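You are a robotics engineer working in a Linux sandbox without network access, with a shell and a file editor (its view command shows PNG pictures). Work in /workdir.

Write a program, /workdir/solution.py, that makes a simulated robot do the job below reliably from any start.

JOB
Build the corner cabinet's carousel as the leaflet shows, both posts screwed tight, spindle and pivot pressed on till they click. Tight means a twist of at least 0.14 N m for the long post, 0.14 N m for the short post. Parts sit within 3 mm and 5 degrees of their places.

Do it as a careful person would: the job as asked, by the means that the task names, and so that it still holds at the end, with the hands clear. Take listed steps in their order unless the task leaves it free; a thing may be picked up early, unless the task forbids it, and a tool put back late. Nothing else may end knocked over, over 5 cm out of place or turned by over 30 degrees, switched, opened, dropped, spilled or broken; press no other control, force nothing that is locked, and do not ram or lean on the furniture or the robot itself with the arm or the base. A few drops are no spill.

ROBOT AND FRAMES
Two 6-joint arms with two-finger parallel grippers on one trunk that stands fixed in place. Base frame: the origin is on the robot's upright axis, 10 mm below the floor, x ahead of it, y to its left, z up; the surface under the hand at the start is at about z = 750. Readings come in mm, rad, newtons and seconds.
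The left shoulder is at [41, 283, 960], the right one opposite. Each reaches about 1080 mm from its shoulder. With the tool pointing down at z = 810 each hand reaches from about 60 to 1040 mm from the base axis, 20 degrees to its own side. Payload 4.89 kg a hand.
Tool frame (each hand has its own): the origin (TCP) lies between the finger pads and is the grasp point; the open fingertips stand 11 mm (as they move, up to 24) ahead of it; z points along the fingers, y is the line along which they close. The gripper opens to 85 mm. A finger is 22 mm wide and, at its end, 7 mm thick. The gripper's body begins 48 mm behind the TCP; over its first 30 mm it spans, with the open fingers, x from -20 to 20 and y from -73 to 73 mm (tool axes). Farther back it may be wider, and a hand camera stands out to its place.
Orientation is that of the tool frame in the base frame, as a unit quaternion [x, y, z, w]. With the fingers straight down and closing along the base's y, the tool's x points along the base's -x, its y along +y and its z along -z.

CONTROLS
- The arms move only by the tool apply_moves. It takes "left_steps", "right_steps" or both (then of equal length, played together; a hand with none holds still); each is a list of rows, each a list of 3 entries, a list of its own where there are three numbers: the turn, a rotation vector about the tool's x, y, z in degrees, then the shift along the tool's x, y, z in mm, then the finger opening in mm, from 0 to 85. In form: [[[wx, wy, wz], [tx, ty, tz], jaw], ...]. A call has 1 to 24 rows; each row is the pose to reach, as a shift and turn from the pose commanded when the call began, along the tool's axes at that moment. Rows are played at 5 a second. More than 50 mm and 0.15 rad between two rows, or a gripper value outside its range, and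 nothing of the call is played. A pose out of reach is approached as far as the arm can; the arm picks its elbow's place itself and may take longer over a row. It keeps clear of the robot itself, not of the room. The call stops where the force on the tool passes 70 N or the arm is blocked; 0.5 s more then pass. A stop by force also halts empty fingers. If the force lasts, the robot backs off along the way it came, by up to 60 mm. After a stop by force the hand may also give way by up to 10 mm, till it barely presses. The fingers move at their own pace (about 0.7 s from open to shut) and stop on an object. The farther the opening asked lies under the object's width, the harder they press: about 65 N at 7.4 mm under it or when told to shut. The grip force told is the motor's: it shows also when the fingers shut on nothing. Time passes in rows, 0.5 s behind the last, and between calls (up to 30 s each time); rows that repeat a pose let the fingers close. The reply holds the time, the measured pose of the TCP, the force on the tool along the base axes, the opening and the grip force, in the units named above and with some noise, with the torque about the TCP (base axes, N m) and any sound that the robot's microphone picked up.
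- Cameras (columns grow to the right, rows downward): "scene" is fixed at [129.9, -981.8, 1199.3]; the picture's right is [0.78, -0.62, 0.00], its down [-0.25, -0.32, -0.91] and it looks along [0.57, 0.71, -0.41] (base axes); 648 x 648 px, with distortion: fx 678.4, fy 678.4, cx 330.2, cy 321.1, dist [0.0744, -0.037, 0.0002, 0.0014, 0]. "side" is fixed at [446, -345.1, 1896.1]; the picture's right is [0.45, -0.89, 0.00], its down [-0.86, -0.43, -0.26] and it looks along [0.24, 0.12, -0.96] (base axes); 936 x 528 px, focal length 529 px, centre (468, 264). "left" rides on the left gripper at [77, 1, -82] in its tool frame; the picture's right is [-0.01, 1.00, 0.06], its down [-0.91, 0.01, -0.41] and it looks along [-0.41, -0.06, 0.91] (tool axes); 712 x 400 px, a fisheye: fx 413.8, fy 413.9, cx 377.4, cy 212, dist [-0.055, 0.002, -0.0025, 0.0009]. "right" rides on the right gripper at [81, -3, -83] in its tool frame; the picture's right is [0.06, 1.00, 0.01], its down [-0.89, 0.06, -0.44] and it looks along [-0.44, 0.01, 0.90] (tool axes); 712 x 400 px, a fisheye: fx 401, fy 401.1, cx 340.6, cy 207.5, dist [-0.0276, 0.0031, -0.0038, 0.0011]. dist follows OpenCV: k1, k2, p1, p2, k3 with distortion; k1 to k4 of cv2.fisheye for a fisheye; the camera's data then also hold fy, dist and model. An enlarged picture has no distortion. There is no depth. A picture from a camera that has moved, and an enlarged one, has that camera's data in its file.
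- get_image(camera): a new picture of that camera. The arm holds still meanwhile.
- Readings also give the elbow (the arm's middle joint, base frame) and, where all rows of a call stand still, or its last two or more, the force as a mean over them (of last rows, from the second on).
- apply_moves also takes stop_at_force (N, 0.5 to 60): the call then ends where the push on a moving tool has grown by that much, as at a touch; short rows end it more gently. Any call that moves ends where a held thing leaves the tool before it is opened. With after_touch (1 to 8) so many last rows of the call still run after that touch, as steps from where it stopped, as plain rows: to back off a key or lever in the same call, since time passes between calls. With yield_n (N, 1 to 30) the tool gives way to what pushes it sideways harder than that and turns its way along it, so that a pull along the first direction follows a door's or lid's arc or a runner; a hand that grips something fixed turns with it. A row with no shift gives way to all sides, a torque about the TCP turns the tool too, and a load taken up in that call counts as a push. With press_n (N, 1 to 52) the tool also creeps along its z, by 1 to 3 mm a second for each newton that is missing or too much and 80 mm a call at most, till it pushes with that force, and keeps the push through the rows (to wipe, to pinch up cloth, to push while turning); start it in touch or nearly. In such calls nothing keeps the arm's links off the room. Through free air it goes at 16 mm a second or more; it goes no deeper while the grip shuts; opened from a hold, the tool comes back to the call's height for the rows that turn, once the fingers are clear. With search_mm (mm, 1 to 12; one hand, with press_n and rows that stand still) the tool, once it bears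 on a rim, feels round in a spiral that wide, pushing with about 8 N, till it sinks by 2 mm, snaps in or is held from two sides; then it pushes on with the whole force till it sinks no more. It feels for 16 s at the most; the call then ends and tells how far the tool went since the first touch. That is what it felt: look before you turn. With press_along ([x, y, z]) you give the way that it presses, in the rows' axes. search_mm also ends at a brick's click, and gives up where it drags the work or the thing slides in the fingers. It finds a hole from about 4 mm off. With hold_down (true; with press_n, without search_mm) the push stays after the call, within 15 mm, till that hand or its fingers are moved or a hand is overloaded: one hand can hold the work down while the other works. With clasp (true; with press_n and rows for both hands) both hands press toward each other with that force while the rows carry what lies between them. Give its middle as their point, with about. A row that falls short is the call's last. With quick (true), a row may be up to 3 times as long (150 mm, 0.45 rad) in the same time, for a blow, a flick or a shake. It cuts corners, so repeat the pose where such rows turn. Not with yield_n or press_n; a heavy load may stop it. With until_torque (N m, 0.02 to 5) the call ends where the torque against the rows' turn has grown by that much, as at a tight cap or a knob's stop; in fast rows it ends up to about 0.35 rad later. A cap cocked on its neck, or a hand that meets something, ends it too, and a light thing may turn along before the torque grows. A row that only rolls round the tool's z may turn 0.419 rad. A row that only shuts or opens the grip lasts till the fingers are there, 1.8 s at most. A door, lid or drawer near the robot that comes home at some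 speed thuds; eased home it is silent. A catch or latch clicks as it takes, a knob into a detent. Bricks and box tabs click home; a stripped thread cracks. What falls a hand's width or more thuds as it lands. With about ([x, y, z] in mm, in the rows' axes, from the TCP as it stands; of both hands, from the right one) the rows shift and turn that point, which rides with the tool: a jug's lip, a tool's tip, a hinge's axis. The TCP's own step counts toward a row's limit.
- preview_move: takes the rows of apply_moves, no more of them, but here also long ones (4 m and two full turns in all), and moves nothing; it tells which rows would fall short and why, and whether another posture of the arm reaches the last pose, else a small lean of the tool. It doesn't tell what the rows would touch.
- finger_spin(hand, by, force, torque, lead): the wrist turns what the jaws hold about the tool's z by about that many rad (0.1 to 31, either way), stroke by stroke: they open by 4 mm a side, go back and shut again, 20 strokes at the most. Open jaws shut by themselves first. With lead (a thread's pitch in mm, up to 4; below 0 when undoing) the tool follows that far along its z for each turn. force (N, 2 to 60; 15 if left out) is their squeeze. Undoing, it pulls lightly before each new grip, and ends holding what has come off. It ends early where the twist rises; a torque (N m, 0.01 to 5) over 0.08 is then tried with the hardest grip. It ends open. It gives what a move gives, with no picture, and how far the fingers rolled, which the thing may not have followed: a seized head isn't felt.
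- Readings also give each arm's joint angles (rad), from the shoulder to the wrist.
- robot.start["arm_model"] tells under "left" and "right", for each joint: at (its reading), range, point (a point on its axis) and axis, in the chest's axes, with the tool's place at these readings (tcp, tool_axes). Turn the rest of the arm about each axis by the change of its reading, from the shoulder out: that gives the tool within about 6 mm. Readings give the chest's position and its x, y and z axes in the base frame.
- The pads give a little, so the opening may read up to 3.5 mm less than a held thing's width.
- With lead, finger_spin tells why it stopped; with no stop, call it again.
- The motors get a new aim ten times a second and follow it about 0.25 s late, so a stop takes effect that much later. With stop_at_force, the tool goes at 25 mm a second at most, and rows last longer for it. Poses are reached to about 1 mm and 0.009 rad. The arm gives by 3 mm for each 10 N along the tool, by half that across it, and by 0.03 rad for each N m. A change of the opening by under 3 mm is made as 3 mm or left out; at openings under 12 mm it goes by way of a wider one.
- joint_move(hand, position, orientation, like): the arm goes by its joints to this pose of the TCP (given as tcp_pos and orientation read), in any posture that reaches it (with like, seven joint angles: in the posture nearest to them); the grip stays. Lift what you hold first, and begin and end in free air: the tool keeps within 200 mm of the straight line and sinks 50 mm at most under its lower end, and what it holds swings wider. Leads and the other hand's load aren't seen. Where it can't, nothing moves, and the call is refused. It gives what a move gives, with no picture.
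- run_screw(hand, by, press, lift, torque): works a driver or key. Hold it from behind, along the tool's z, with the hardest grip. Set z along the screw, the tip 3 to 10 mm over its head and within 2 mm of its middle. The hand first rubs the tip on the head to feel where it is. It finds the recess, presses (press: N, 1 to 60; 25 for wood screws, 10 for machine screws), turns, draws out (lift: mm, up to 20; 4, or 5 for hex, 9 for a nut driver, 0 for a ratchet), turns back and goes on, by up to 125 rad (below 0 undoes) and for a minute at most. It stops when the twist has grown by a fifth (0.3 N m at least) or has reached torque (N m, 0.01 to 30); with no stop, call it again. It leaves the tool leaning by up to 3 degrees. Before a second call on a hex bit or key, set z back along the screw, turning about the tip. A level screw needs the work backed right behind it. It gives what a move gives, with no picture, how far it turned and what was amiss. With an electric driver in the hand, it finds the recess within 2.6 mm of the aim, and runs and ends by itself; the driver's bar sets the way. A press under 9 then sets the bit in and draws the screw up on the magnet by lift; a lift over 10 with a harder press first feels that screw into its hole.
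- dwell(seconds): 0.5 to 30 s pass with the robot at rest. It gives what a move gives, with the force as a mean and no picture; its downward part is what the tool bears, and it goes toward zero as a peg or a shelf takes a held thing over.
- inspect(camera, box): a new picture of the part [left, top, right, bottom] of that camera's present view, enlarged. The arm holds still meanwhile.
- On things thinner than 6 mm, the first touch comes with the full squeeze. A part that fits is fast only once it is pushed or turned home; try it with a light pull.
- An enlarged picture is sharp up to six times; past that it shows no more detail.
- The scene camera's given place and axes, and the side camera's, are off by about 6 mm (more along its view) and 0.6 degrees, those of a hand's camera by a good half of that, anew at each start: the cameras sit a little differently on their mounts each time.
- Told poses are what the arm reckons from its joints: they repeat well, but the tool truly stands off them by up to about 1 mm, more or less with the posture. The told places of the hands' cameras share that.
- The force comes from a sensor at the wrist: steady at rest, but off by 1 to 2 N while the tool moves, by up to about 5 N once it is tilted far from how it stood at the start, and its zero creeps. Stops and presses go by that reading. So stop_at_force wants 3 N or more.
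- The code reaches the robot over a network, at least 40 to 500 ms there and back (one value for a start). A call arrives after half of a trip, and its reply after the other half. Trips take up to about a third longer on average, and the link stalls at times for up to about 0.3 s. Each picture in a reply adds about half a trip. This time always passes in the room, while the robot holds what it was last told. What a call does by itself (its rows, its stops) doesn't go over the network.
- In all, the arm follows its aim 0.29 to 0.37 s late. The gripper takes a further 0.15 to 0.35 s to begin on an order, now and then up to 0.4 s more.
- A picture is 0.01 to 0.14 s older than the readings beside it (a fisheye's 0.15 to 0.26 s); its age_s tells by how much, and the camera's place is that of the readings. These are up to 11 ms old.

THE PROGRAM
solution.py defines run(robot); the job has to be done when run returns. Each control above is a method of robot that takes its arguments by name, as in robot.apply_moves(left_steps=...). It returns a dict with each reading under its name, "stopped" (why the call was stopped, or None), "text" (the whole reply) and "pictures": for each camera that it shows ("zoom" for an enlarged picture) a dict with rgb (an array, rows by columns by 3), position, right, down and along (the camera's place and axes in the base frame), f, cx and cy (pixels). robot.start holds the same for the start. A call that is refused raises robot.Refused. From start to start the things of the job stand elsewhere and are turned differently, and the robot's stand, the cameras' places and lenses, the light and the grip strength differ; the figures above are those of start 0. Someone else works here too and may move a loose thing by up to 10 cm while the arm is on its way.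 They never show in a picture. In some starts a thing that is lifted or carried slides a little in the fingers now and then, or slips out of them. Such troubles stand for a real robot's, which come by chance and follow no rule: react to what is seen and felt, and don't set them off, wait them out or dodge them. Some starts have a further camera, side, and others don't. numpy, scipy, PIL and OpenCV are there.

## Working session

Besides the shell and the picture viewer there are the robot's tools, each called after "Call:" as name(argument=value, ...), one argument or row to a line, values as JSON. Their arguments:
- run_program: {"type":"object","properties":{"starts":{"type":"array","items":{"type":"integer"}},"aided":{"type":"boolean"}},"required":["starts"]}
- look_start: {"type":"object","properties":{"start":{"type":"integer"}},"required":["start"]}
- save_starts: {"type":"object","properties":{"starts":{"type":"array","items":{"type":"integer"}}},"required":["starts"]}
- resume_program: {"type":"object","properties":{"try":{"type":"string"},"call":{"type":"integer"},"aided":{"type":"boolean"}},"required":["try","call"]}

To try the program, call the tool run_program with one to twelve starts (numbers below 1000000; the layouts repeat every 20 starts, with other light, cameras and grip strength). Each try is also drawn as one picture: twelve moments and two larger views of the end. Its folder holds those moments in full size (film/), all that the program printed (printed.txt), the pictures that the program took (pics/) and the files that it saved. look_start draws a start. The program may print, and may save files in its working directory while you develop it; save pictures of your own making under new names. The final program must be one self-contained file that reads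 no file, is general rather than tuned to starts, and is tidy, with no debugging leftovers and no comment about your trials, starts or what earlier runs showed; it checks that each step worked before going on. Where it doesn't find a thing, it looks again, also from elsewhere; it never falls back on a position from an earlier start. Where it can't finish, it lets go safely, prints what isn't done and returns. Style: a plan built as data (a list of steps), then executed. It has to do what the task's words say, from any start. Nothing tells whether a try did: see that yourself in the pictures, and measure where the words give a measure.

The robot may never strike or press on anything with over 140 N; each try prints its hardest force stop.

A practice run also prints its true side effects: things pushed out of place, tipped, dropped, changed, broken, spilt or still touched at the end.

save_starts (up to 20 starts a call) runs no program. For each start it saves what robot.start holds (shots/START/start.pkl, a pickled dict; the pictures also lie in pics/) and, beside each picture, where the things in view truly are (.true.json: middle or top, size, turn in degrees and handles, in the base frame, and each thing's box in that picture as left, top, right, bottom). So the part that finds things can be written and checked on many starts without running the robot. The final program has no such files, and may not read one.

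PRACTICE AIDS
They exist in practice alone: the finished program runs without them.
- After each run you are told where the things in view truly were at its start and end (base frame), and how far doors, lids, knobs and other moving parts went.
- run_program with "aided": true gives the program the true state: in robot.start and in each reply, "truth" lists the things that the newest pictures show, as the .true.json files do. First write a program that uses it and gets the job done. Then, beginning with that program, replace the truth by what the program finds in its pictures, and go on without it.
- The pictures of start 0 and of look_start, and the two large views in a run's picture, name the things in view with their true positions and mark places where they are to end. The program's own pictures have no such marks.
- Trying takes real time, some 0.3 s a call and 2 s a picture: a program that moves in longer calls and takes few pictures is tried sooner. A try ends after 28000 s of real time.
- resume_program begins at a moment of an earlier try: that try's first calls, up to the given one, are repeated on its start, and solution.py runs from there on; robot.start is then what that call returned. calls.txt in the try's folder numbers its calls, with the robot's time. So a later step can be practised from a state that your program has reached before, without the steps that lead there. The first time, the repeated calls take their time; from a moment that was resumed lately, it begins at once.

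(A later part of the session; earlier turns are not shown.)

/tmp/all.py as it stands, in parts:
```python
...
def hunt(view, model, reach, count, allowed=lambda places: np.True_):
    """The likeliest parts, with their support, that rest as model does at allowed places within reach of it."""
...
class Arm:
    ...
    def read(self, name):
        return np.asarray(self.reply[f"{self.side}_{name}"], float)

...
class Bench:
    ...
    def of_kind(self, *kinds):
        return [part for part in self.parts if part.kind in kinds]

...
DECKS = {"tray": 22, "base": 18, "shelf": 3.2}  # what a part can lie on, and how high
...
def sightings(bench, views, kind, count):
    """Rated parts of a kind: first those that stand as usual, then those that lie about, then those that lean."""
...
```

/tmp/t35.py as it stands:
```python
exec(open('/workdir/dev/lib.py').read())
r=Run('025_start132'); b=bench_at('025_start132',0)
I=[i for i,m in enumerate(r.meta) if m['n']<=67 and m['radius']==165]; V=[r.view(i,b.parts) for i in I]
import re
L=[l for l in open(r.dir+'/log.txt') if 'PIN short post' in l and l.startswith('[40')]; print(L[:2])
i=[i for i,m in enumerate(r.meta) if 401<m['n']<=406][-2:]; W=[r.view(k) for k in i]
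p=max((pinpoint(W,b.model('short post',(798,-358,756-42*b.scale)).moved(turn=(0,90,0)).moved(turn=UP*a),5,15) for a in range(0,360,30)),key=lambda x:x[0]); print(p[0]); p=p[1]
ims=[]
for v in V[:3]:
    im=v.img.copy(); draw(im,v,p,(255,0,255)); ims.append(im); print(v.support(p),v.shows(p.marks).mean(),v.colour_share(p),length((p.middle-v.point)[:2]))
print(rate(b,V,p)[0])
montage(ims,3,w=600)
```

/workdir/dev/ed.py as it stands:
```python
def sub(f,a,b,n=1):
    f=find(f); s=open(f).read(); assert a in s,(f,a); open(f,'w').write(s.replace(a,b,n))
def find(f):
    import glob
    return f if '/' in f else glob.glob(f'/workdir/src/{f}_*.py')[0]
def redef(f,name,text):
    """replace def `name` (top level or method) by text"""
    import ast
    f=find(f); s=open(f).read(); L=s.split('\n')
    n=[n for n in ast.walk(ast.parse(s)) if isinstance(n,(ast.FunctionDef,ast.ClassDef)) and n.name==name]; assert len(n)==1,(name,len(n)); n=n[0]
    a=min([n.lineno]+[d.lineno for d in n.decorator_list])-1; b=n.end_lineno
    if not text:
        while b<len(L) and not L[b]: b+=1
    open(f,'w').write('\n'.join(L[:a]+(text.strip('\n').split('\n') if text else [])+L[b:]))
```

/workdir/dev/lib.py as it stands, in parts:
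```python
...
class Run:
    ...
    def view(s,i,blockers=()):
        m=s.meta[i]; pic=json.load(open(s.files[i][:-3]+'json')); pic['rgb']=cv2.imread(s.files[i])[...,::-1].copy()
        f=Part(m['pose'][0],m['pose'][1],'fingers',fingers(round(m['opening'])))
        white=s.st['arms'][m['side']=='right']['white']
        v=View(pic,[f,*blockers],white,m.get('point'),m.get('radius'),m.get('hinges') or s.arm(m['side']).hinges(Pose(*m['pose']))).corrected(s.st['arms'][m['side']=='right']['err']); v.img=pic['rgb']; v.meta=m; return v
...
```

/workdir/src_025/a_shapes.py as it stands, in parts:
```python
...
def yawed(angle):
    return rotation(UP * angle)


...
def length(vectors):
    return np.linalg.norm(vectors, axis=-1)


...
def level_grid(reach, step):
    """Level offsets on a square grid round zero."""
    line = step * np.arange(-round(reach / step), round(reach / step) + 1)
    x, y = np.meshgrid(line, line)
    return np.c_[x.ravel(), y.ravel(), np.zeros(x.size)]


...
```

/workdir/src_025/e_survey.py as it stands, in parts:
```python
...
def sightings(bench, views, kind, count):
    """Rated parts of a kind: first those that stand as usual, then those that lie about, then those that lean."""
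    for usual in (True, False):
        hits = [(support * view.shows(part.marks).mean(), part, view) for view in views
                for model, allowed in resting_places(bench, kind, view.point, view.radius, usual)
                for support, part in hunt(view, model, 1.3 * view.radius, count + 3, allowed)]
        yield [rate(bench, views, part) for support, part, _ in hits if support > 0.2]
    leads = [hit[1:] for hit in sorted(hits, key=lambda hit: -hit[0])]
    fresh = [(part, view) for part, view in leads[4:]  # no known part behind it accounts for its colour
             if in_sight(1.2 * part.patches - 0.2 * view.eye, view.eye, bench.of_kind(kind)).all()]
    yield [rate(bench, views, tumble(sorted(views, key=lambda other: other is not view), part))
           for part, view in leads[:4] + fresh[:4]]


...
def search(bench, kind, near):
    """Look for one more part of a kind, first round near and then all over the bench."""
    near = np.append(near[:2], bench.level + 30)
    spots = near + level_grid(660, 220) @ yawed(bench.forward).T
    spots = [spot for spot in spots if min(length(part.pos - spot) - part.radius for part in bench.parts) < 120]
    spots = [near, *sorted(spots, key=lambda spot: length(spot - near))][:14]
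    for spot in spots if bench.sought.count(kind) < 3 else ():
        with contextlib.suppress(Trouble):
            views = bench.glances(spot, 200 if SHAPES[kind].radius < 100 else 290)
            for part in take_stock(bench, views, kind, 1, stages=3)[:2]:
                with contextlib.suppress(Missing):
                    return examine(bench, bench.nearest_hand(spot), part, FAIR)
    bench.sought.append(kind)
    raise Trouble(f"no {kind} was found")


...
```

```bash
cd /workdir && cat src/d_bench.py; cat src/c_arm.py
```

```text
# ------------------------------------------------- the bench and ways over it

NEAR = 40.0  # clearances beyond this are all as good


class Bench:
    """What is known to be on the bench, and how to move the arms over it."""

    def __init__(self, robot):
        self.arms = [Arm(robot, "left"), Arm(robot, "right")]
        self.level, self.scale = 745.0, 1.0  # both are measured in the survey
        self.forward = 0.0  # heading toward the back of the bench
        self.fixtures = []  # trays and leaflet
        self.loose = []  # parts still to be built in
        self.built = []  # the carousel so far, base first
        self.clearings = []  # where the shelves lay at first
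        self.pending = None  # the loose part that has been put in its place, but not yet checked
        self.sought = []  # kinds of part for which the whole bench has been searched in vain
        self.failed = []  # tool poses at which a grasp or a push has not worked

    @property
    def parts(self):
        return self.fixtures + self.loose + self.built

    def vacant(self, subject):
        """Places on the bench with free room all round for subject."""
        return [place for place in self.clearings if all(part.distance(place) > 80 for part in self.besides(subject))]

    def of_kind(self, *kinds):
        return [part for part in self.parts if part.kind in kinds]

    def besides(self, subject):
        return [part for part in self.parts if part is not subject]

    def other(self, arm):
        return self.arms[1 - self.arms.index(arm)]

    def arms_for(self, point):
        """Both arms, the nearer first."""
        return sorted(self.arms, key=lambda arm: length(point - arm.shoulder))

    def nearest_hand(self, point):
        """The arm whose hand is empty and nearest to point."""
        return min(self.arms, key=lambda arm: (arm.load is not None, length(arm.aim.pos - point)))

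    def model(self, kind, pos, rot=np.eye(3), sunk=0.0):
        return Part(np.asarray(pos, float), rot, kind, SHAPES[kind], self.scale, sunk)

    def misgivings(self, pose):
        """The cost of trying a tool pose that has failed before."""
        return sum(300 for other in self.failed
                   if length(other.pos - pose.pos) + length(rotation_vector(other.rot.T @ pose.rot)) < 15)

    def room(self, arm, pose, opening=None, ignore=(), bare=False):
        """The least clearance of arm, hand and load with the tool at pose; below zero if that won't do."""
        balls = arm.balls(pose, arm.opening if opening is None else opening, None if bare else arm.load)
        if balls is None:
            return -np.inf
        centres, radii = balls[:, :3], balls[:, 3]
        gaps = [NEAR, (centres[:, 2] - radii).min() - self.level]
        for part in self.parts:
            near = length(centres - part.middle) < part.radius + radii + NEAR
            if part.upright:
                near &= centres[:, 2] < part.top[2] + radii + NEAR
            if near.any() and part not in ignore:
                gaps.append((part.distance(centres[near]) - radii[near]).min())
        other = self.other(arm)
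        theirs = other.balls(other.aim, other.opening, other.load)
        if theirs is not None and length(other.aim.pos - pose.pos) < 800:
            ours, theirs = (rows[(rows[:, 3] > 9) | (np.arange(len(rows)) % 13 == 0)] for rows in (balls, theirs))
            gaps.append((cdist(ours[:, :3], theirs[:, :3]) - 1.25 * (ours[:, 3:] + theirs[:, 3])).min() - 15)
        return min(gaps)

    def detours(self, arm, start, goal):
        """Lists of poses by way of which the tool might get from start to goal, the shortest first."""
        home = np.append(arm.shoulder[:2] + unit((goal.pos - arm.shoulder)[:2]) * 560, 0)
        far = length((goal.pos - start.pos)[:2]) > 160
        lowest = max(start.pos[2], goal.pos[2], self.level + 150 * far)
        options = [] if far else [(-1, [])]
        for lift in (0, 50, 110, 190, 280):
            firsts, lasts = ([(pull, Pose(np.append((end.pos + pull * (home - end.pos))[:2], lowest + lift), end.rot))
                              for pull in (0, 0.25, 0.6, 1)] for end in (start, goal))
            for (pull, first), (more, last) in itertools.product(firsts, lasts):
                effort = lift + 150 * (pull + more)
                hanging = Pose((first.pos + last.pos) / 2, attitude(arm.bearing(home), 0))
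                options += [(effort, [first, last]), (effort + 300, [first, hanging, last])]
        return [between for _, between in sorted(options, key=lambda option: option[0])]

    def explore(self, arm, start, goal, clear):
        """Such lists of poses, found by trying poses at random from both ends; clear tests a leg."""
        dice = np.random.default_rng(0)
        heads, tails = [[start]], [[goal]]
        for paths in (heads, tails) * 150:
            place = paths[dice.integers(len(paths))][-1].pos + dice.normal(50 * UP, 90)
            via = Pose(place, attitude(arm.bearing(place) + dice.normal(0, 35), dice.uniform(0, 45)))
            for ends in (heads, tails):
                ends.sort(key=lambda path: length(path[-1].pos - place) + 60 * len(path))
            head = next(([*path, via] for path in heads[:3] if clear(path[-1], via)), None)
            tail = next(([*path, via] for path in tails[:3] if clear(via, path[-1])), None)
            if head and tail:
                yield head[1:] + tail[-2:0:-1]
            heads += [head] if head else []
            tails += [tail] if tail else []

    def route(self, arm, goal, thorough=False):
        """Tool poses that lead to goal well clear of everything, or None."""
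        start = arm.aim
        ends = [(start, max(-10, self.room(arm, start))), (goal, self.room(arm, goal))]

        def leg(margin, growth, first, last):
            swing = arm.roll(last) - arm.roll(first) - wrap(angles(last) - angles(first))[0]
            poses = sweep(first, last, 45 if arm.load is None else 32, round(swing / 360))
            for index in np.argsort((np.arange(len(poses)) + 1) * 0.618 % 1):
                wanted = min(margin, *(room - 3 + growth * length(poses[index].pos - end.pos) for end, room in ends))
                if max(-10, self.room(arm, poses[index])) < wanted:
                    return None
            return [*poses, last]

        wide, narrow = (functools.cache(functools.partial(leg, *margins)) for margins in ((25, 0.2), (12, 0.04)))
        detours = self.detours(arm, start, goal)
        ways = [(wide, detours), (narrow, detours), (narrow, self.explore(arm, start, goal, narrow))][:2 + thorough]
        for clear, options in ways if ends[1][1] >= 0 else ():
            for between in options:
                pairs = [(first, last) for first, last in itertools.pairwise([start, *between, goal])
                         if length(last.pos - first.pos) > 0.01 or last.rot is not first.rot]
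                if all(clear(*pair) for pair in pairs[-1:] + pairs[:-1]):
                    return [pose for pair in pairs for pose in clear(*pair)] or [goal]
        return None

    def travel(self, arm, goal, jaw=None):
        poses = self.route(arm, goal, thorough=True)
        if poses is None:
            raise Trouble(f"no clear way for the {arm.side} arm")
        arm.glide(poses, jaw)

    def parking(self, arm):
        """A pose out of the way, on the arm's own side."""
        place = np.array([arm.shoulder[0] + 330, arm.shoulder[1] * 1.25, self.level + 400])
        return Pose(place, attitude(arm.bearing(place), 0))

    def park(self, arm):
        if length(arm.aim.pos - self.parking(arm).pos) > 20:
            self.travel(arm, self.parking(arm))

    @contextlib.contextmanager
    def supposing_parked(self, arm):
        aim, arm.aim = arm.aim, self.parking(arm)
        try:
            yield
        finally:
            arm.aim = aim

    def glance(self, arm, point, radius, turn=0, tilt=0, distance=480):
        """A picture of what is within radius of point from high above it, as nearly as the arm gets there."""
        for more, yaw in itertools.product((0, 10, 20, 30, 40), (self.forward, arm.bearing(point))):
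            pose = arm.viewpoint(point, yaw + turn, tilt + more, distance)
            if self.room(arm, pose) > 25:
                self.travel(arm, pose, WIDEST)
                return arm.look(point, radius, self.parts)
        raise Trouble(f"the {arm.side} camera can't get a view")

    def glances(self, point, radius):
        """Pictures of that stretch of the bench from two sides, by the nearest free hand that gets them."""
        for arm in self.arms_for(point):
            with contextlib.suppress(Trouble):
                if arm.load is None:
                    self.park(self.other(arm))
                    arm.set_jaw(WIDEST)
                    return self.watch(arm, point, radius, tilts=(-15, 0, 18, 36))
        raise Trouble("no camera can get a view")

    def screens(self, arm, subject):
        """What may hide subject from the arm's camera, apart from its own fingers."""
        other = self.other(arm)
        hand = [Part(other.aim.pos, other.aim.rot, "hand", shape) for shape in (BODY, fingers(round(other.opening)))]
        return self.besides(subject) + hand

    def best_viewpoint(self, arm, point, distance, subject, tilts, taken):
        """A pose near the present one that shows subject at point, from another side than the views taken."""
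        marks = point + level_grid(distance / 5, distance / 10)
        if subject is not None:
            marks = subject.world(subject.shape.edges[:, :3][subject.shape.edges[:, 2] >= subject.sunk])
            marks = marks[np.argsort(length(marks - point))[:120:3]]
        options = []
        for turn, tilt, stretch in itertools.product(range(-150, 151, 15), tilts, (1, 1.3, 1.7)):
            pose = arm.viewpoint(point, arm.bearing(point) + turn, tilt, distance * stretch)
            eye = arm.camera.carried(ORIGIN, pose).pos
            if all(unit(eye - point) @ unit(view.eye - point) < 0.85 for view in taken):
                effort = length(pose.pos - arm.aim.pos) / 6 + abs(arm.roll(pose) - arm.roll(arm.aim))
                options.append((effort + abs(turn) / 2 + abs(tilt) + 250 * (stretch - 1), pose, eye))
        best, least = None, np.inf
        blockers = self.screens(arm, subject)
        for cost, pose, eye in sorted(options, key=lambda option: option[0]):
            if cost < least and self.room(arm, pose) > 12:
                cost += 400 * (1 - in_sight(marks, eye, blockers + arm.solids(pose)).mean())
                if cost < least and self.route(arm, pose):
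                    best, least = pose, cost
        return best

    def watch(self, arm, point, radius, subject=None, tilts=(0, 18, 36, 50)):
        """Pictures of what is within radius of point, from two different sides."""
        views, distance = [], np.clip(2.4 * radius, 210, 460)
        for _ in range(2):
            pose = self.best_viewpoint(arm, point, distance, subject, tilts, views)
            if pose is None and not views:
                self.park(arm)
                pose = self.best_viewpoint(arm, point, distance, subject, tilts, views)
            if pose is None:
                break
            self.travel(arm, pose)
            views.append(arm.look(point, radius, self.screens(arm, subject)))
        if not views:
            raise Trouble(f"the {arm.side} camera can't get a view")
        return views


# -------------------------------------------------------------------- arms

DOWN = np.diag([-1.0, 1.0, -1.0])
WIDEST = 85.0
ROLL_LIMIT = 168.0
BODY = Shape(tubes=[(0, 39, -165, -98)], boxes=[((20, -19, -116), (95, 19, -82)), ((-54, -20, -122), (-20, 20, -85))])


def attitude(yaw, tilt, lean=0.0):
    """Tool axes with the fingers tilted from straight down toward the heading yaw, the camera under them."""
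    return Rotation.from_euler("ZYX", (yaw, -tilt, lean), degrees=True).as_matrix() @ DOWN


def angles(pose):
    """Yaw, tilt and lean of a tool pose."""
    return Rotation.from_matrix(pose.rot @ DOWN).as_euler("ZYX", degrees=True) * (1, -1, 1)


def sweep(start, end, step, laps=0, turn=7.5):
    """Tool poses on the straight way from start to end, yawing by laps more full turns."""
    first = angles(start)
    change = wrap(angles(end) - first) + (360 * laps, 0, 0)
    count = int(np.ceil(max(length(end.pos - start.pos) / step, length(change) / turn, 1)))
    return [Pose(start.pos + share * (end.pos - start.pos), attitude(*(first + share * change)))
            for share in np.arange(1, count + 1) / count]


def fingertip(opening):
    """How far the fingertips stand ahead of the TCP."""
    return np.sqrt(57.15 ** 2 - (opening / 2 - 5.8) ** 2) - 32.8


@functools.lru_cache(None)
def fingers(opening):
    """Pads, finger links and palm in the tool's axes; the pads come first."""
    half, tip = opening / 2, fingertip(opening)
    boxes = [((-11, half, tip - 38), (11, half + 7.5, tip)),
             ((-8, half + 7.5, tip - 38), (8, half + 12, tip - 16)),
             ((-18, half + 3, -50), (18, half + 29, tip - 41)),
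             ((-18, 0, -100), (18, max(60, half + 29), -50))]
    return Shape(boxes=[np.multiply(box, (1, side, 1)) for box in boxes for side in (1, -1)])


@functools.lru_cache(None)
def hand_balls(opening):
    """Rows of centre and radius that cover the hand, in the tool's axes."""
    points = np.vstack([fingers(opening).skin, BODY.skin])
    pads = sum(len(box_skin(*box)) for box in fingers(opening).boxes[:2])
    return np.c_[points, np.where(np.arange(len(points)) < pads, 0.0, 3.0)]


class Arm:
    """One arm with its gripper and camera."""

    def __init__(self, robot, side):
        self.robot, self.side, self.reply = robot, side, robot.start
        model = robot.start["arm_model"][side]
        points, across = np.array(model["point"]), np.array(model["axis"][1])
        self.shoulder = robot.start["chest position"] + points[0] @ np.array(robot.start["chest axes"])
        self.offset = (points[6] - points[0]) @ across
        self.upper, self.fore = length(np.cross(np.diff(points[[0, 3, 4]], axis=0), across))
        self.wrist, self.hand = np.abs(np.array(model["axis"][5:]) @ (model["tcp"] - points[5]))
        self.lens = robot.start["pictures"][side]
        first = View(self.lens)
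        self.camera = Pose(first.eye, first.rot).carried(self.told, ORIGIN)
        self.error = np.zeros(8)  # of the camera's place and axes, and of two wrist joints
        self.white = None
        self.barred = []  # places of the wrist at which the arm would have met the robot itself
        self.aim = self.pose  # the commanded pose, which rows start from
        self.jaw = min(WIDEST, self.read("opening"))
        self.load = None  # the held part, in the tool's axes
        self.clicks = 0  # heard since it took that part
        self.attempts = 0  # to put that part in
        self.source = None  # that part as it rested before
        self.doubtful = False  # whether that part may lie otherwise in the fingers than thought

    def read(self, name):
        return np.asarray(self.reply[f"{self.side}_{name}"], float)

    @property
    def told(self):
        return Pose(self.read("tcp_pos"), Rotation.from_quat(self.read("orientation")).as_matrix())

    @property
    def pose(self):
        """Where the tool truly is."""
        return self.told.bent(self.hinges(self.told), self.error[6:])

    def to_tell(self, pose):
        """What the arm has to be told for the tool to get to pose."""
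        return pose.bent(self.hinges(pose), -self.error[6:])

    def set_error(self, error):
        self.aim, self.error = self.aim.bent(self.hinges(self.aim), (error - self.error)[6:]), error

    @property
    def opening(self):
        return float(np.clip(self.read("opening"), 0, WIDEST))

    @property
    def held(self):
        return self.load.carried(ORIGIN, self.pose)

    def take_on(self, part, source, doubtful):
        """Note that the fingers now hold the part."""
        self.load = replace(part.carried(self.pose, ORIGIN), sunk=0.0)
        self.clicks, self.attempts, self.source, self.doubtful = 0, 0, source, doubtful

    def grips(self, width):
        return max(1.0, width - 5) < self.opening < width + 2.5 and self.read("grip_force") > 6

    def bearing(self, point):
        """The yaw at which the wrist is in the middle of its range over point."""
        way = point - self.shoulder
        return heading(way) - np.degrees(np.arcsin(np.clip(self.offset / length(way[:2]), -1, 1)))

    def wrist_axes(self, pose):
        """The wrist's centre and the axes of its first and second joint."""
        centre = pose.pos - self.hand * pose.rot[:, 2]
        across = yawed(self.bearing(centre))[:, 1]
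        return centre, across, unit(np.cross(pose.rot[:, 2], across))

    def hinges(self, pose):
        centre, across, bend = self.wrist_axes(pose)
        return [(bend, centre), (across, centre - self.wrist * bend)]

    def roll(self, pose):
        """The last joint's angle, which grows with the yaw."""
        x, y, _ = self.wrist_axes(pose)[2] @ pose.rot
        return heading((-x, -y))

    def links(self, pose):
        """Rows of centre and radius that cover the arm with the tool at pose; None if it can't get there."""
        centre, across, bend = self.wrist_axes(pose)
        knuckle = centre - self.wrist * bend
        wrist = knuckle - self.offset * across
        span = length(wrist - self.shoulder)
        if (not 200 < span < self.upper + self.fore - 5 or length((centre - self.shoulder)[:2]) < 240
                or length(centre[:2]) < 250 or any(length(centre - place) < 45 for place in self.barred)
                or abs(pose.rot[:, 2] @ across) > 0.92 or abs(self.roll(pose)) > ROLL_LIMIT):
            return None
        along = (self.upper ** 2 - self.fore ** 2 + span ** 2) / (2 * span)
        way = unit(wrist - self.shoulder)
        elbow = self.shoulder + way * along + np.cross(way, across) * np.sqrt(self.upper ** 2 - along ** 2)
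        bones = [(self.shoulder + self.offset * across, elbow + self.offset * across, 62), (elbow, wrist, 55),
                 (wrist, knuckle, 52), (knuckle - 20 * bend, centre, 50),
                 (centre - 20 * pose.rot[:, 2], centre + 70 * pose.rot[:, 2], 46)]
        return np.vstack([np.c_[np.linspace(a, b, 9), np.full(9, radius)] for a, b, radius in bones])

    def balls(self, pose, opening, load):
        """Rows of centre and radius that cover hand, load and arm; None if it can't get there."""
        links = self.links(pose)
        if links is None:
            return None
        balls = hand_balls(round(opening))
        if load is not None:
            balls = np.vstack([balls, np.pad(load.skin, ((0, 0), (0, 1)))])
        return np.vstack([np.c_[pose.pos + balls[:, :3] @ pose.rot.T, balls[:, 3]], links])

    def solids(self, pose):
        """The fingers and the load, with the tool at pose."""
        things = [Part(ORIGIN.pos, ORIGIN.rot, "fingers", fingers(round(self.opening))), self.load]
        return [thing.carried(ORIGIN, pose) for thing in things if thing is not None]

    def call(self, name, **arguments):
        try:
            reply = getattr(self.robot, name)(**arguments)
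        except self.robot.Refused as refusal:
            raise Trouble(f"a call was refused: {refusal}") from refusal
        if f"{self.side}_tcp_pos" in reply:
            self.reply = reply
        self.clicks += bool(re.search(r"heard:.*(click|snap)", reply["text"]))
        return reply

    def play(self, poses, jaw=None, **options):
        """Go through the poses, one a row; gives why the arm stopped short, or None."""
        self.jaw = self.jaw if jaw is None else float(np.clip(jaw, 0, WIDEST))
        for first in range(0, len(poses), 24):
            batch = poses[first:first + 24]
            steps = [self.to_tell(pose).carried(self.to_tell(self.aim), ORIGIN) for pose in batch]
            rows = [[rotation_vector(step.rot).tolist(), step.pos.tolist(), float(self.jaw)] for step in steps]
            reply = self.call("apply_moves", **{f"{self.side}_steps": rows}, **options)
            stopped = reply["stopped"] or ("out of reach" if "out of reach" in reply["text"] else None)
            self.aim = self.pose if stopped else batch[-1]
            if "would meet" in reply["text"]:
                self.barred.append(self.wrist_axes(self.pose)[0])
            if self.load is not None and (self.opening < 1.0 or "left the tool" in (stopped or "")):
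                lost, self.load = self.held, None
                raise Missing(lost)
            if stopped:
                return stopped
        return None

    def glide(self, poses, jaw=None):
        """Go through poses in free air."""
        stopped = self.play(poses, jaw)
        if stopped:
            raise Trouble(f"the {self.side} arm was stopped: {stopped}")
        # At rest in free air the tool is where it is commanded, but for noise.
        share = 0.3 if length(self.pose.pos - self.aim.pos) < 2 else 1.0
        turn = rotation_vector(self.pose.rot @ self.aim.rot.T)
        self.aim = self.aim.turned(share * turn, self.aim.pos).shifted(share * (self.pose.pos - self.aim.pos))

    def set_jaw(self, jaw):
        self.play([self.aim] * 2, jaw)

    def viewpoint(self, point, yaw, tilt, distance):
        """The tool pose from which the camera sees point, clear of the fingers, at this distance."""
        rot = attitude(yaw, tilt)
        return Pose(point - rot @ (self.camera.pos + self.camera.rot @ unit(np.array([0, -0.1, 1])) * distance), rot)

    def look(self, point, radius, blockers=()):
        """An enlarged picture of what is within radius of point."""
        camera = self.camera.carried(ORIGIN, self.pose)
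        way = (point - camera.pos) @ camera.rot
        angle = np.arctan2(length(way[:2]), way[2])
        angle *= 1 + self.lens["dist"] @ angle ** np.array([2, 4, 6, 8])
        middle = (self.lens["cx"], self.lens["cy"]) + self.lens["f"] * angle * unit(way[:2])
        half = max(30, self.lens["f"] * np.arctan(radius / length(way)))
        size = self.lens["rgb"].shape[1::-1]
        middle = np.clip(middle, 0, size)
        box = np.clip([middle - half, middle + half], 0, size).astype(int).ravel().tolist()
        time.sleep(0.5)  # pictures are older than the readings, so let the arm come to rest first
        picture = self.call("inspect", camera=self.side, box=box)["pictures"]["zoom"]
        view = View(picture, [*blockers, *self.solids(self.pose)], self.white, point, radius, self.hinges(self.told))
        return view.corrected(self.error)
```

```bash
cd /workdir && cat > /tmp/t37.py <<'EOF'
exec(open('/tmp/t35.py').read())
import time
print([(q.kind,np.round(q.middle).tolist(),np.round(q.rot[:,2],2).tolist()) for q in b.loose if q.kind in('spindle','short post','long post','pivot')])
b.loose=[q for q in b.loose if q.kind!='short post']
for v in V: v.blockers=b.parts
for stage,rated in zip(range(2),sightings(b,V[:2],'short post',1)):
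    print(stage,[(round(s,2),np.round(q.middle).tolist()) for s,q in rated])
EOF
python3 /tmp/t37.py; grep -n "short post" runs/025_start132/log.txt | head -20
```

```text
['[405 1066] PIN short post [0.62 0.64] [ 793.1 -318.5  755.7] d [-0.5  0.4  0. ] r [-0.  -0.   0.1] \n', '[405 1066] PIN short post [0.72 0.74] [ 801.8 -397.   755.9] d [-0.5  0.2  0.2] r [-0.  -0.   0.1] \n']
0.7301601987945436
0.6233766233766234 1.0 [1.] 147.52535557535862
0.5514018691588785 1.0 [1.] 165.16185939544349
0.0 0.0 [0.] 250.1435713116067
0.5891618932770576
[('pivot', [924.0, -309.0, 775.0], [-0.0, 0.0, 1.0]), ('long post', [787.0, 412.0, 835.0], [0.0, 0.0, 1.0]), ('spindle', [771.0, -214.0, 755.0], [0.94, -0.35, 0.0])]
0 []
1 [(0.05, [790.0, -385.0, 783.0]), (0.18, [785.0, -330.0, 783.0]), (0.0, [836.0, -325.0, 756.0]), (0.0, [836.0, -325.0, 756.0]), (0.0, [838.0, -344.0, 756.0]), (0.0, [838.0, -348.0, 756.0]), (0.0, [758.0, -215.0, 783.0]), (0.35, [848.0, -151.0, 776.0])]
48:[67 151] STOCK short post [] next 0.31 221s []
335:[363 822] STEP 9 short post cpu 432
340:[369 837] STOCK short post [np.float64(0.58)] next 0.35 135s [(array([ 386., -178.,  756.]), 'LYING')]
343:[373 874] PIN short post [0.28 0.22] [ 405.3 -219.   758.4] d [11.6 -2.4  2.8] r [0.  0.  0.1] 
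344:[373 874] PIN short post [0.26 0.23] [ 389.6 -141.6  758. ] d [11.6 -2.3  2.4] r [0.  0.  0.1] 
345:[373 874] TROUBLE the short post is not where it was
349:[378 884] STOCK short post [] next 0.37 145s []
353:[383 923] STOCK short post [0.53] next 0.36 152s [(array([220., 112., 764.]), 'LYING')]
357:[388 965] PIN short post [0.19 0.43] [192.9 103.4 766.5] d [11.5 -1.   4. ] r [-0.2  1.2  0.6] 
358:[388 965] PIN short post [0.26 0.46] [270.3 119.3 766. ] d [11.4  0.7  3.5] r [ 0.1 -0.2  2. ] 
359:[388 965] TROUBLE the short post is not where it was
365:[395 986] STOCK short post [] next 0.43 124s []
370:[401 1029] STOCK short post [0.62] next 0.42 133s [(array([ 798., -358.,  756.]), 'LYING')]
373:[405 1066] PIN short post [0.62 0.64] [ 793.1 -318.5  755.7] d [-0.5  0.4  0. ] r [-0.  -0.   0.1] 
374:[405 1066] PIN short post [0.72 0.74] [ 801.8 -397.   755.9] d [-0.5  0.2  0.2] r [-0.  -0.   0.1] 
377:[409 1074] PIN short post [0.68 0.76] [ 802.  -396.7  755.7] d [ 0.2  0.3 -0.2] r [-0. -0.  0.] 
378:[409 1074] PIN short post [0.63 0.64] [ 793.3 -318.3  755.6] d [ 0.2  0.4 -0.4] r [-0. -0. -0.] 
382:[412 1084] PIN short post [0.84] [ 802.3 -396.8  755.8] d [ 0.3 -0.1  0.1] r [-0. -0.  0.] 
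390:[421 1100] HELD short post [0.71, 0.52] d [-0.6  0.1 -0.1] r [ 0.  -0.1 -0. ]  
444:[476 1233] PIN short post [0.8  0.84] [538.  -29.7 934.6] d [-0.2  0.2  0.2] r [-0. -0. -0.] 
```

```bash
cd /workdir && cat > /tmp/e.py <<'EOF'
exec(open('dev/ed.py').read())
sub('e',"""hunt(view, model, 1.3 * view.radius, count + 3, allowed)]""","""hunt(view, model, 1.3 * view.radius, count + (3 if usual else 10), allowed)]""")
sub('e',"""    spots = near + level_grid(660, 220) @ yawed(bench.forward).T
    spots = [spot for spot in spots if min(length(part.pos - spot) - part.radius for part in bench.parts) < 120]
    spots = [near, *sorted(spots, key=lambda spot: length(spot - near))][:14]
    for spot in spots if bench.sought.count(kind) < 3 else ():
""","""    haunts = np.vstack([near, *bench.clearings, *(part.marks for part in bench.of_kind(*DECKS))])
    spots = near + level_grid(880, 220) @ yawed(bench.forward).T
    spots = sorted(spots[cdist(spots[:, :2], haunts[:, :2]).min(1) < 160], key=lambda spot: length(spot - near))
    for spot in [near, *spots] if bench.sought.count(kind) < 2 else ():
""")
EOF
python3 /tmp/e.py && python3 build.py hooks && python3 /tmp/t37.py | tail -2; cat src/a_shapes.py
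```

```text
2170 lines
0 []
1 [(0.05, [790.0, -385.0, 783.0]), (0.18, [785.0, -330.0, 783.0]), (0.16, [809.0, -334.0, 784.0]), (0.11, [775.0, -331.0, 756.0]), (0.0, [836.0, -325.0, 756.0]), (0.0, [836.0, -325.0, 756.0]), (0.0, [838.0, -344.0, 756.0]), (0.0, [838.0, -348.0, 756.0]), (0.27, [840.0, -365.0, 756.0]), (0.0, [830.0, -321.0, 756.0]), (0.0, [930.0, -225.0, 776.0]), (0.0, [941.0, -241.0, 776.0]), (0.0, [941.0, -241.0, 776.0]), (0.0, [771.0, -221.0, 783.0]), (0.0, [758.0, -215.0, 783.0]), (0.13, [790.0, -316.0, 783.0]), (0.16, [1001.0, -183.0, 783.0]), (0.61, [798.0, -358.0, 756.0]), (0.0, [998.0, -193.0, 756.0]), (0.08, [1089.0, -190.0, 756.0]), (0.35, [848.0, -151.0, 776.0])]
"""Build the corner cabinet's carousel.

The hand cameras are calibrated on a shelf, every part is found by fitting its
shape to the edges in their pictures, and the leaflet's steps (PLAN, at the end)
are then carried out and checked one by one.  Lengths are in mm, angles in
degrees and forces in N unless a name says otherwise.
"""
import contextlib
import copy
import functools
import itertools
import re
import time
from dataclasses import dataclass, replace

import cv2
import numpy as np
from scipy.optimize import least_squares
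from scipy.spatial.distance import cdist
from scipy.spatial.transform import Rotation

UP = np.array([0.0, 0.0, 1.0])


class Trouble(Exception):
    """A step did not work; it may work when tried again."""


class Missing(Trouble):
    """A part is not where it was thought to be."""

    def __init__(self, part):
        super().__init__(f"the {part.kind} is not where it was")
        self.part = part


SETBACKS = Trouble, ValueError, IndexError  # the last two come of a fit that has nothing to go on


# ---------------------------------------------------------------- geometry

def rotation(vector):
    """Matrix of a rotation vector given in degrees."""
    return cv2.Rodrigues(np.radians(np.asarray(vector, float)))[0]


def rotation_vector(matrix):
    return np.degrees(Rotation.from_matrix(matrix).as_rotvec())


def yawed(angle):
    return rotation(UP * angle)


def heading(vector):
    return float(np.degrees(np.arctan2(vector[1], vector[0])))


def wrap(angle, period=360.0):
    return (angle + period / 2) % period - period / 2


def length(vectors):
    return np.linalg.norm(vectors, axis=-1)


def unit(vectors):
    return vectors / np.maximum(length(vectors), 1e-9)[..., None]


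def level_grid(reach, step):
    """Level offsets on a square grid round zero."""
    line = step * np.arange(-round(reach / step), round(reach / step) + 1)
    x, y = np.meshgrid(line, line)
    return np.c_[x.ravel(), y.ravel(), np.zeros(x.size)]


def spaced(low, high, step):
    """Even steps from low to high, none longer than step."""
    return np.linspace(low, high, int(np.ceil(abs(high - low) / step)) + 1)


@dataclass(eq=False)
class Pose:
    """A place, and axes as the columns of rot."""
    pos: np.ndarray
    rot: np.ndarray

    def shifted(self, shift):
        return replace(self, pos=self.pos + shift)

    def turned(self, turn, about):
        spin = rotation(turn)
        return replace(self, pos=about + spin @ (self.pos - about), rot=spin @ self.rot)

    def bent(self, hinges, turns):
        """Turned about each of the hinges, which are pairs of axis and point."""
        pose = self
        for (axis, point), turn in zip(hinges, turns):
            pose = pose.turned(axis * turn, point)
        return pose

    def carried(self, source, target):
        """Where it gets to by riding on a frame that moves from source to target."""
        spin = target.rot @ source.rot.T
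        return replace(self, pos=target.pos + spin @ (self.pos - source.pos), rot=spin @ self.rot)

    def put(self, other):
        self.pos, self.rot = other.pos, other.rot


ORIGIN = Pose(np.zeros(3), np.eye(3))


# ------------------------------------------------------------------ shapes

def circle_edge(radius, z):
    """Rows of point and tangent along a level circle."""
    angle = np.linspace(0, 2 * np.pi, int(np.clip(radius * 3.2, 24, 128)), endpoint=False) + 0.02
    cos, sin = np.cos(angle), np.sin(angle)
    return np.c_[radius * cos, radius * sin, np.full_like(cos, z), -sin, cos, 0 * cos]


def circles(*rings):
    return [circle_edge(radius, z) for radius, z in rings]


def line_edge(start, end):
    """Rows of point and tangent along a straight edge."""
    start, end = np.asarray(start, float), np.asarray(end, float)
    count = int(np.clip(length(end - start) / 2.5, 3, 36))
    share = (np.arange(count)[:, None] + 1) / (count + 1)
    return np.c_[start + share * (end - start), np.tile(unit(end - start), (count, 1))]


def prism_edges(corners, depth):
    """Edges of a polygon drawn out along the vector depth."""
    front = np.asarray(corners, float)
    back = front + depth
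    pairs = [*zip(front, back), *zip(front, np.roll(front, 1, 0)), *zip(back, np.roll(back, 1, 0))]
    return [line_edge(a, b) for a, b in pairs if length(a - b) > 1.5]


def plate_edges(x, y, z):
    return prism_edges([(-x, -y, 0), (x, -y, 0), (x, y, 0), (-x, y, 0)], (0, 0, z))


def box_skin(low, high):
    """Points all over a box."""
    points = np.stack(np.meshgrid(*(spaced(a, b, 8) for a, b in zip(low, high))), -1).reshape(-1, 3)
    return points[((points == low) | (points == high)).any(1)]


def tube_skin(inner, outer, low, high):
    """Points all over a tube, short of its bore."""
    rings = {(r, z) for r in spaced(inner, outer, 15)[1:] for z in (low, high)}
    rings |= {(outer, z) for z in spaced(low, high, 12)}
    return np.vstack([circle_edge(*ring)[::2, :3] for ring in sorted(rings)])


class Shape:
    """A solid at nominal size, z up from its foot.

    tubes are (inner radius, outer radius, z from, z to), boxes (corner, corner),
    edges the visible lines beyond the tubes' own, and patches points at which
    its colour shows from above.
    """

    def __init__(self, tubes=(), boxes=(), edges=(), colour=None, patches=(), period=None):
        self.tubes = tubes
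        self.boxes = [np.sort(np.asarray(box, float), axis=0) for box in boxes]
        self.colour = colour
        self.patches = np.asarray(patches, float)
        self.period = period  # turn about z after which it looks the same; None if round
        rims = {(r, z) for tube in tubes for r in tube[:2] for z in tube[2:] if r}
        self.edges = np.vstack([np.zeros((0, 6)), *edges, *circles(*sorted(rims))])
        self.skin = np.vstack([*(tube_skin(*tube) for tube in tubes), *(box_skin(*box) for box in self.boxes)])
        self.height = np.append(self.skin[:, 2], self.edges[:, 2]).max()
        self.marks = self.skin[np.linspace(0, len(self.skin) - 1, 83).astype(int)]  # a few points all over it
        self.radius = length(self.skin - UP * self.height / 2).max()

    def outline(self, eye):
        """Edges, and the flanks of the round walls as seen from eye."""
        rows = [self.edges]
        for _, radius, low, high in self.tubes:
            if high - low > 6 and length(eye[:2]) > 1.5 * radius:
                spread = np.degrees(np.arccos(radius / length(eye[:2])))
                for side in (-spread, spread):
                    foot = yawed(heading(eye) + side)[:, 0] * radius
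                    rows.append(line_edge(foot + UP * low, foot + UP * high))
        return np.vstack(rows)

    def hides(self, points, eye, skin=0.15):
        """Which of the points it hides from eye."""
        ray = eye - points + 1e-9
        hidden = np.zeros(len(points), bool)
        nearest = -(points[:, :2] * ray[:, :2]).sum(1) / (ray[:, :2] ** 2).sum(1)
        for inner, outer, low, high in self.tubes:
            span = (np.array([[low + skin], [high - skin]]) - points[:, 2]) / ray[:, 2]
            first, last = np.clip(np.sort(span, axis=0), 0, 1)
            stops = np.stack([first, last, np.clip(nearest, first, last)])
            radii = length(points[:, :2] + stops[..., None] * ray[:, :2])
            hidden |= (last > first) & (radii.min(0) < outer - skin) & (radii.max(0) > inner + skin)
        for low, high in self.boxes:
            span = np.sort([(low + skin - points) / ray, (high - skin - points) / ray], axis=0)
            hidden |= np.maximum(span[0].max(1), 0) < np.minimum(span[1].min(1), 1)
        return hidden

    def distance(self, points):
        """Distance of the points from the surface, below zero inside."""
        radius, z = length(points[..., :2]), points[..., 2]
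        gaps = [np.stack([np.maximum(radius - outer, (inner or -outer) - radius),
                          np.maximum(z - high, low - z)], -1) for inner, outer, low, high in self.tubes]
        gaps += [np.maximum(low - points, points - high) for low, high in self.boxes]
        return np.min([length(np.maximum(g, 0)) + np.minimum(g.max(-1), 0) for g in gaps], axis=0)


def round_patches(radius, z):
    return [yawed(angle)[:, 0] * radius + UP * z for angle in range(0, 360, 72)]


def shelf_shape(rim=True):
    """A round tray with four pairs of flared ribs at its hub and four at its rim."""
    edges, boxes = [], []
    profile = [(2.35, 3.2), (5.45, 3.2), (5.45, 30.3), (4.3, 30.3), (2.35, 24.2)]
    for quarter, start, side in itertools.product(range(4), (24, 126.8) if rim else (24,), (-1, 1)):
        turn = yawed(90 * quarter)
        edges += prism_edges([turn @ (start, side * y, z) for y, z in profile], turn @ (10, 0, 0))
        boxes.append((turn @ (start, side * 2.35, 3), turn @ (start + 10, side * 5.45, 27)))
    tubes = [(13.1, 24.4, 3.2, 40), (136.6, 139.6, 0, 35), (13.1, 136.6, 0, 3.2)]
    return Shape(tubes if rim else tubes[:1], boxes, edges, "pale", round_patches(70, 3), period=90)


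def divider_shape():
    half = [(55.2, 0), (55.2, 36), (42.1, 36), (34.9, 54)]
    corners = [(x, -2, z) for x, z in half] + [(-x, -2, z) for x, z in half[::-1]]
    return Shape([], [((-55.2, -2, 0), (55.2, 2, 36)), ((-38, -2, 35), (38, 2, 45)), ((-35, -2, 35), (35, 2, 54))],
                 prism_edges(corners, (0, 4, 0)), "teal",
                 [(x, 0, 52) for x in (-30, -15, 0, 15, 30)], period=180)


SHAPES = {
    "base": Shape([(0, 45, 18, 21), (0, 5, 32, 43.5)], [((-100, -100, 0), (100, 100, 18))],
                  plate_edges(100, 100, 18) + circles((4, 46)), "pale", round_patches(75, 18), period=90),
    "tray": Shape([], [((-75, -185, 0), (75, 185, 22))], plate_edges(75, 185, 22), "warm",
                  [(x, y, 22) for x in (-60, 60) for y in (-165, 0, 165)], period=180),
    "leaflet": Shape([], [((-148, -210, -60), (148, 210, 1))], plate_edges(148, 210, 1), period=180),
    "long post": Shape([(5, 12.5, 0, 18), (0, 12.5, 18, 168.5), (0, 5, 170, 183.5)], [], circles((11, 170), (4, 186)),
                       "steel", round_patches(8.5, 170)),
    "short post": Shape([(5, 12.5, 0, 18), (0, 12.5, 18, 64), (9.6, 12.5, 64, 84)], [], circles((8, 82.6)),
                        "steel", round_patches(10.5, 84)),
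    "bearing": Shape([(14.6, 25.7, 0, 10)], [], circles((13.1, 8.6)), "warm", round_patches(20, 10)),
    "lock ring": Shape([(14.6, 30.8, 0, 12)], [], circles((13.1, 10.6)), "dark", round_patches(23, 12)),
    "sleeve": Shape([(14.6, 16.9, 0, 100)], [], circles((13.1, 98.6)), "dark", round_patches(12, 98)),
    "spindle": Shape([(0, 7.8, 1.5, 16), (0, 11.5, 16, 40), (0, 6, 40, 50.5)], [], circles((6.3, 0), (4.5, 52)),
                     "dark", round_patches(7, 36)),
    "pivot": Shape([(6, 13, 0, 18), (0, 21, 18, 23)], [], [], "pale", round_patches(14, 23)),
    "shelf": shelf_shape(),
    "divider": divider_shape(),
}


@dataclass(eq=False)
class Part(Pose):
    """A shape at a place; pos is its foot, and so much of it is sunk out of sight."""
    kind: str
    shape: Shape
    scale: float = 1.0
    sunk: float = 0.0

    def world(self, points):
        return self.pos + self.scale * np.asarray(points, float) @ self.rot.T

    def local(self, points):
        return (points - self.pos) @ self.rot / self.scale

    def at(self, z):
        """The point on its axis at nominal height z."""
        return self.world(UP * z)

    @property
    def middle(self):
        return self.at(self.shape.height / 2)

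    @property
    def top(self):
        return self.at(self.shape.height)

    @property
    def radius(self):
        return self.scale * self.shape.radius

    @property
    def upright(self):
        return self.rot[2, 2] > 0.9

    @property
    def upturned(self):
        return self.rot[2, 2] < -0.9

    @property
    def askew(self):
        """Whether it neither stands nor lies level."""
        return np.abs(self.rot[2]).max() < 0.9999

    @property
    def skin(self):
        return self.world(self.shape.skin)

    @property
    def marks(self):
        """A few points all over what is not sunk."""
        return self.world(self.shape.marks[self.shape.marks[:, 2] >= self.sunk]) + UP

    @property
    def patches(self):
        """Points at which its colour shows from above."""
        if not self.upright and self.shape.period is None:
            return self.at(self.shape.height * np.linspace(0.15, 0.85, 5)[:, None])
        return self.world(UP * self.shape.height - self.shape.patches if self.upturned else self.shape.patches)

    def moved(self, shift=(0, 0, 0), turn=(0, 0, 0)):
        """A copy, turned about its middle and shifted."""
        return self.turned(turn, self.middle).shifted(shift)

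    def distance(self, points):
        return self.scale * self.shape.distance(self.local(points))

    def hides(self, points, eye):
        if not len(points) or length(np.cross(unit(points - eye), self.middle - eye)).min() > self.radius:
            return np.zeros(len(points), bool)
        return self.shape.hides(self.local(points), self.local(eye))
```

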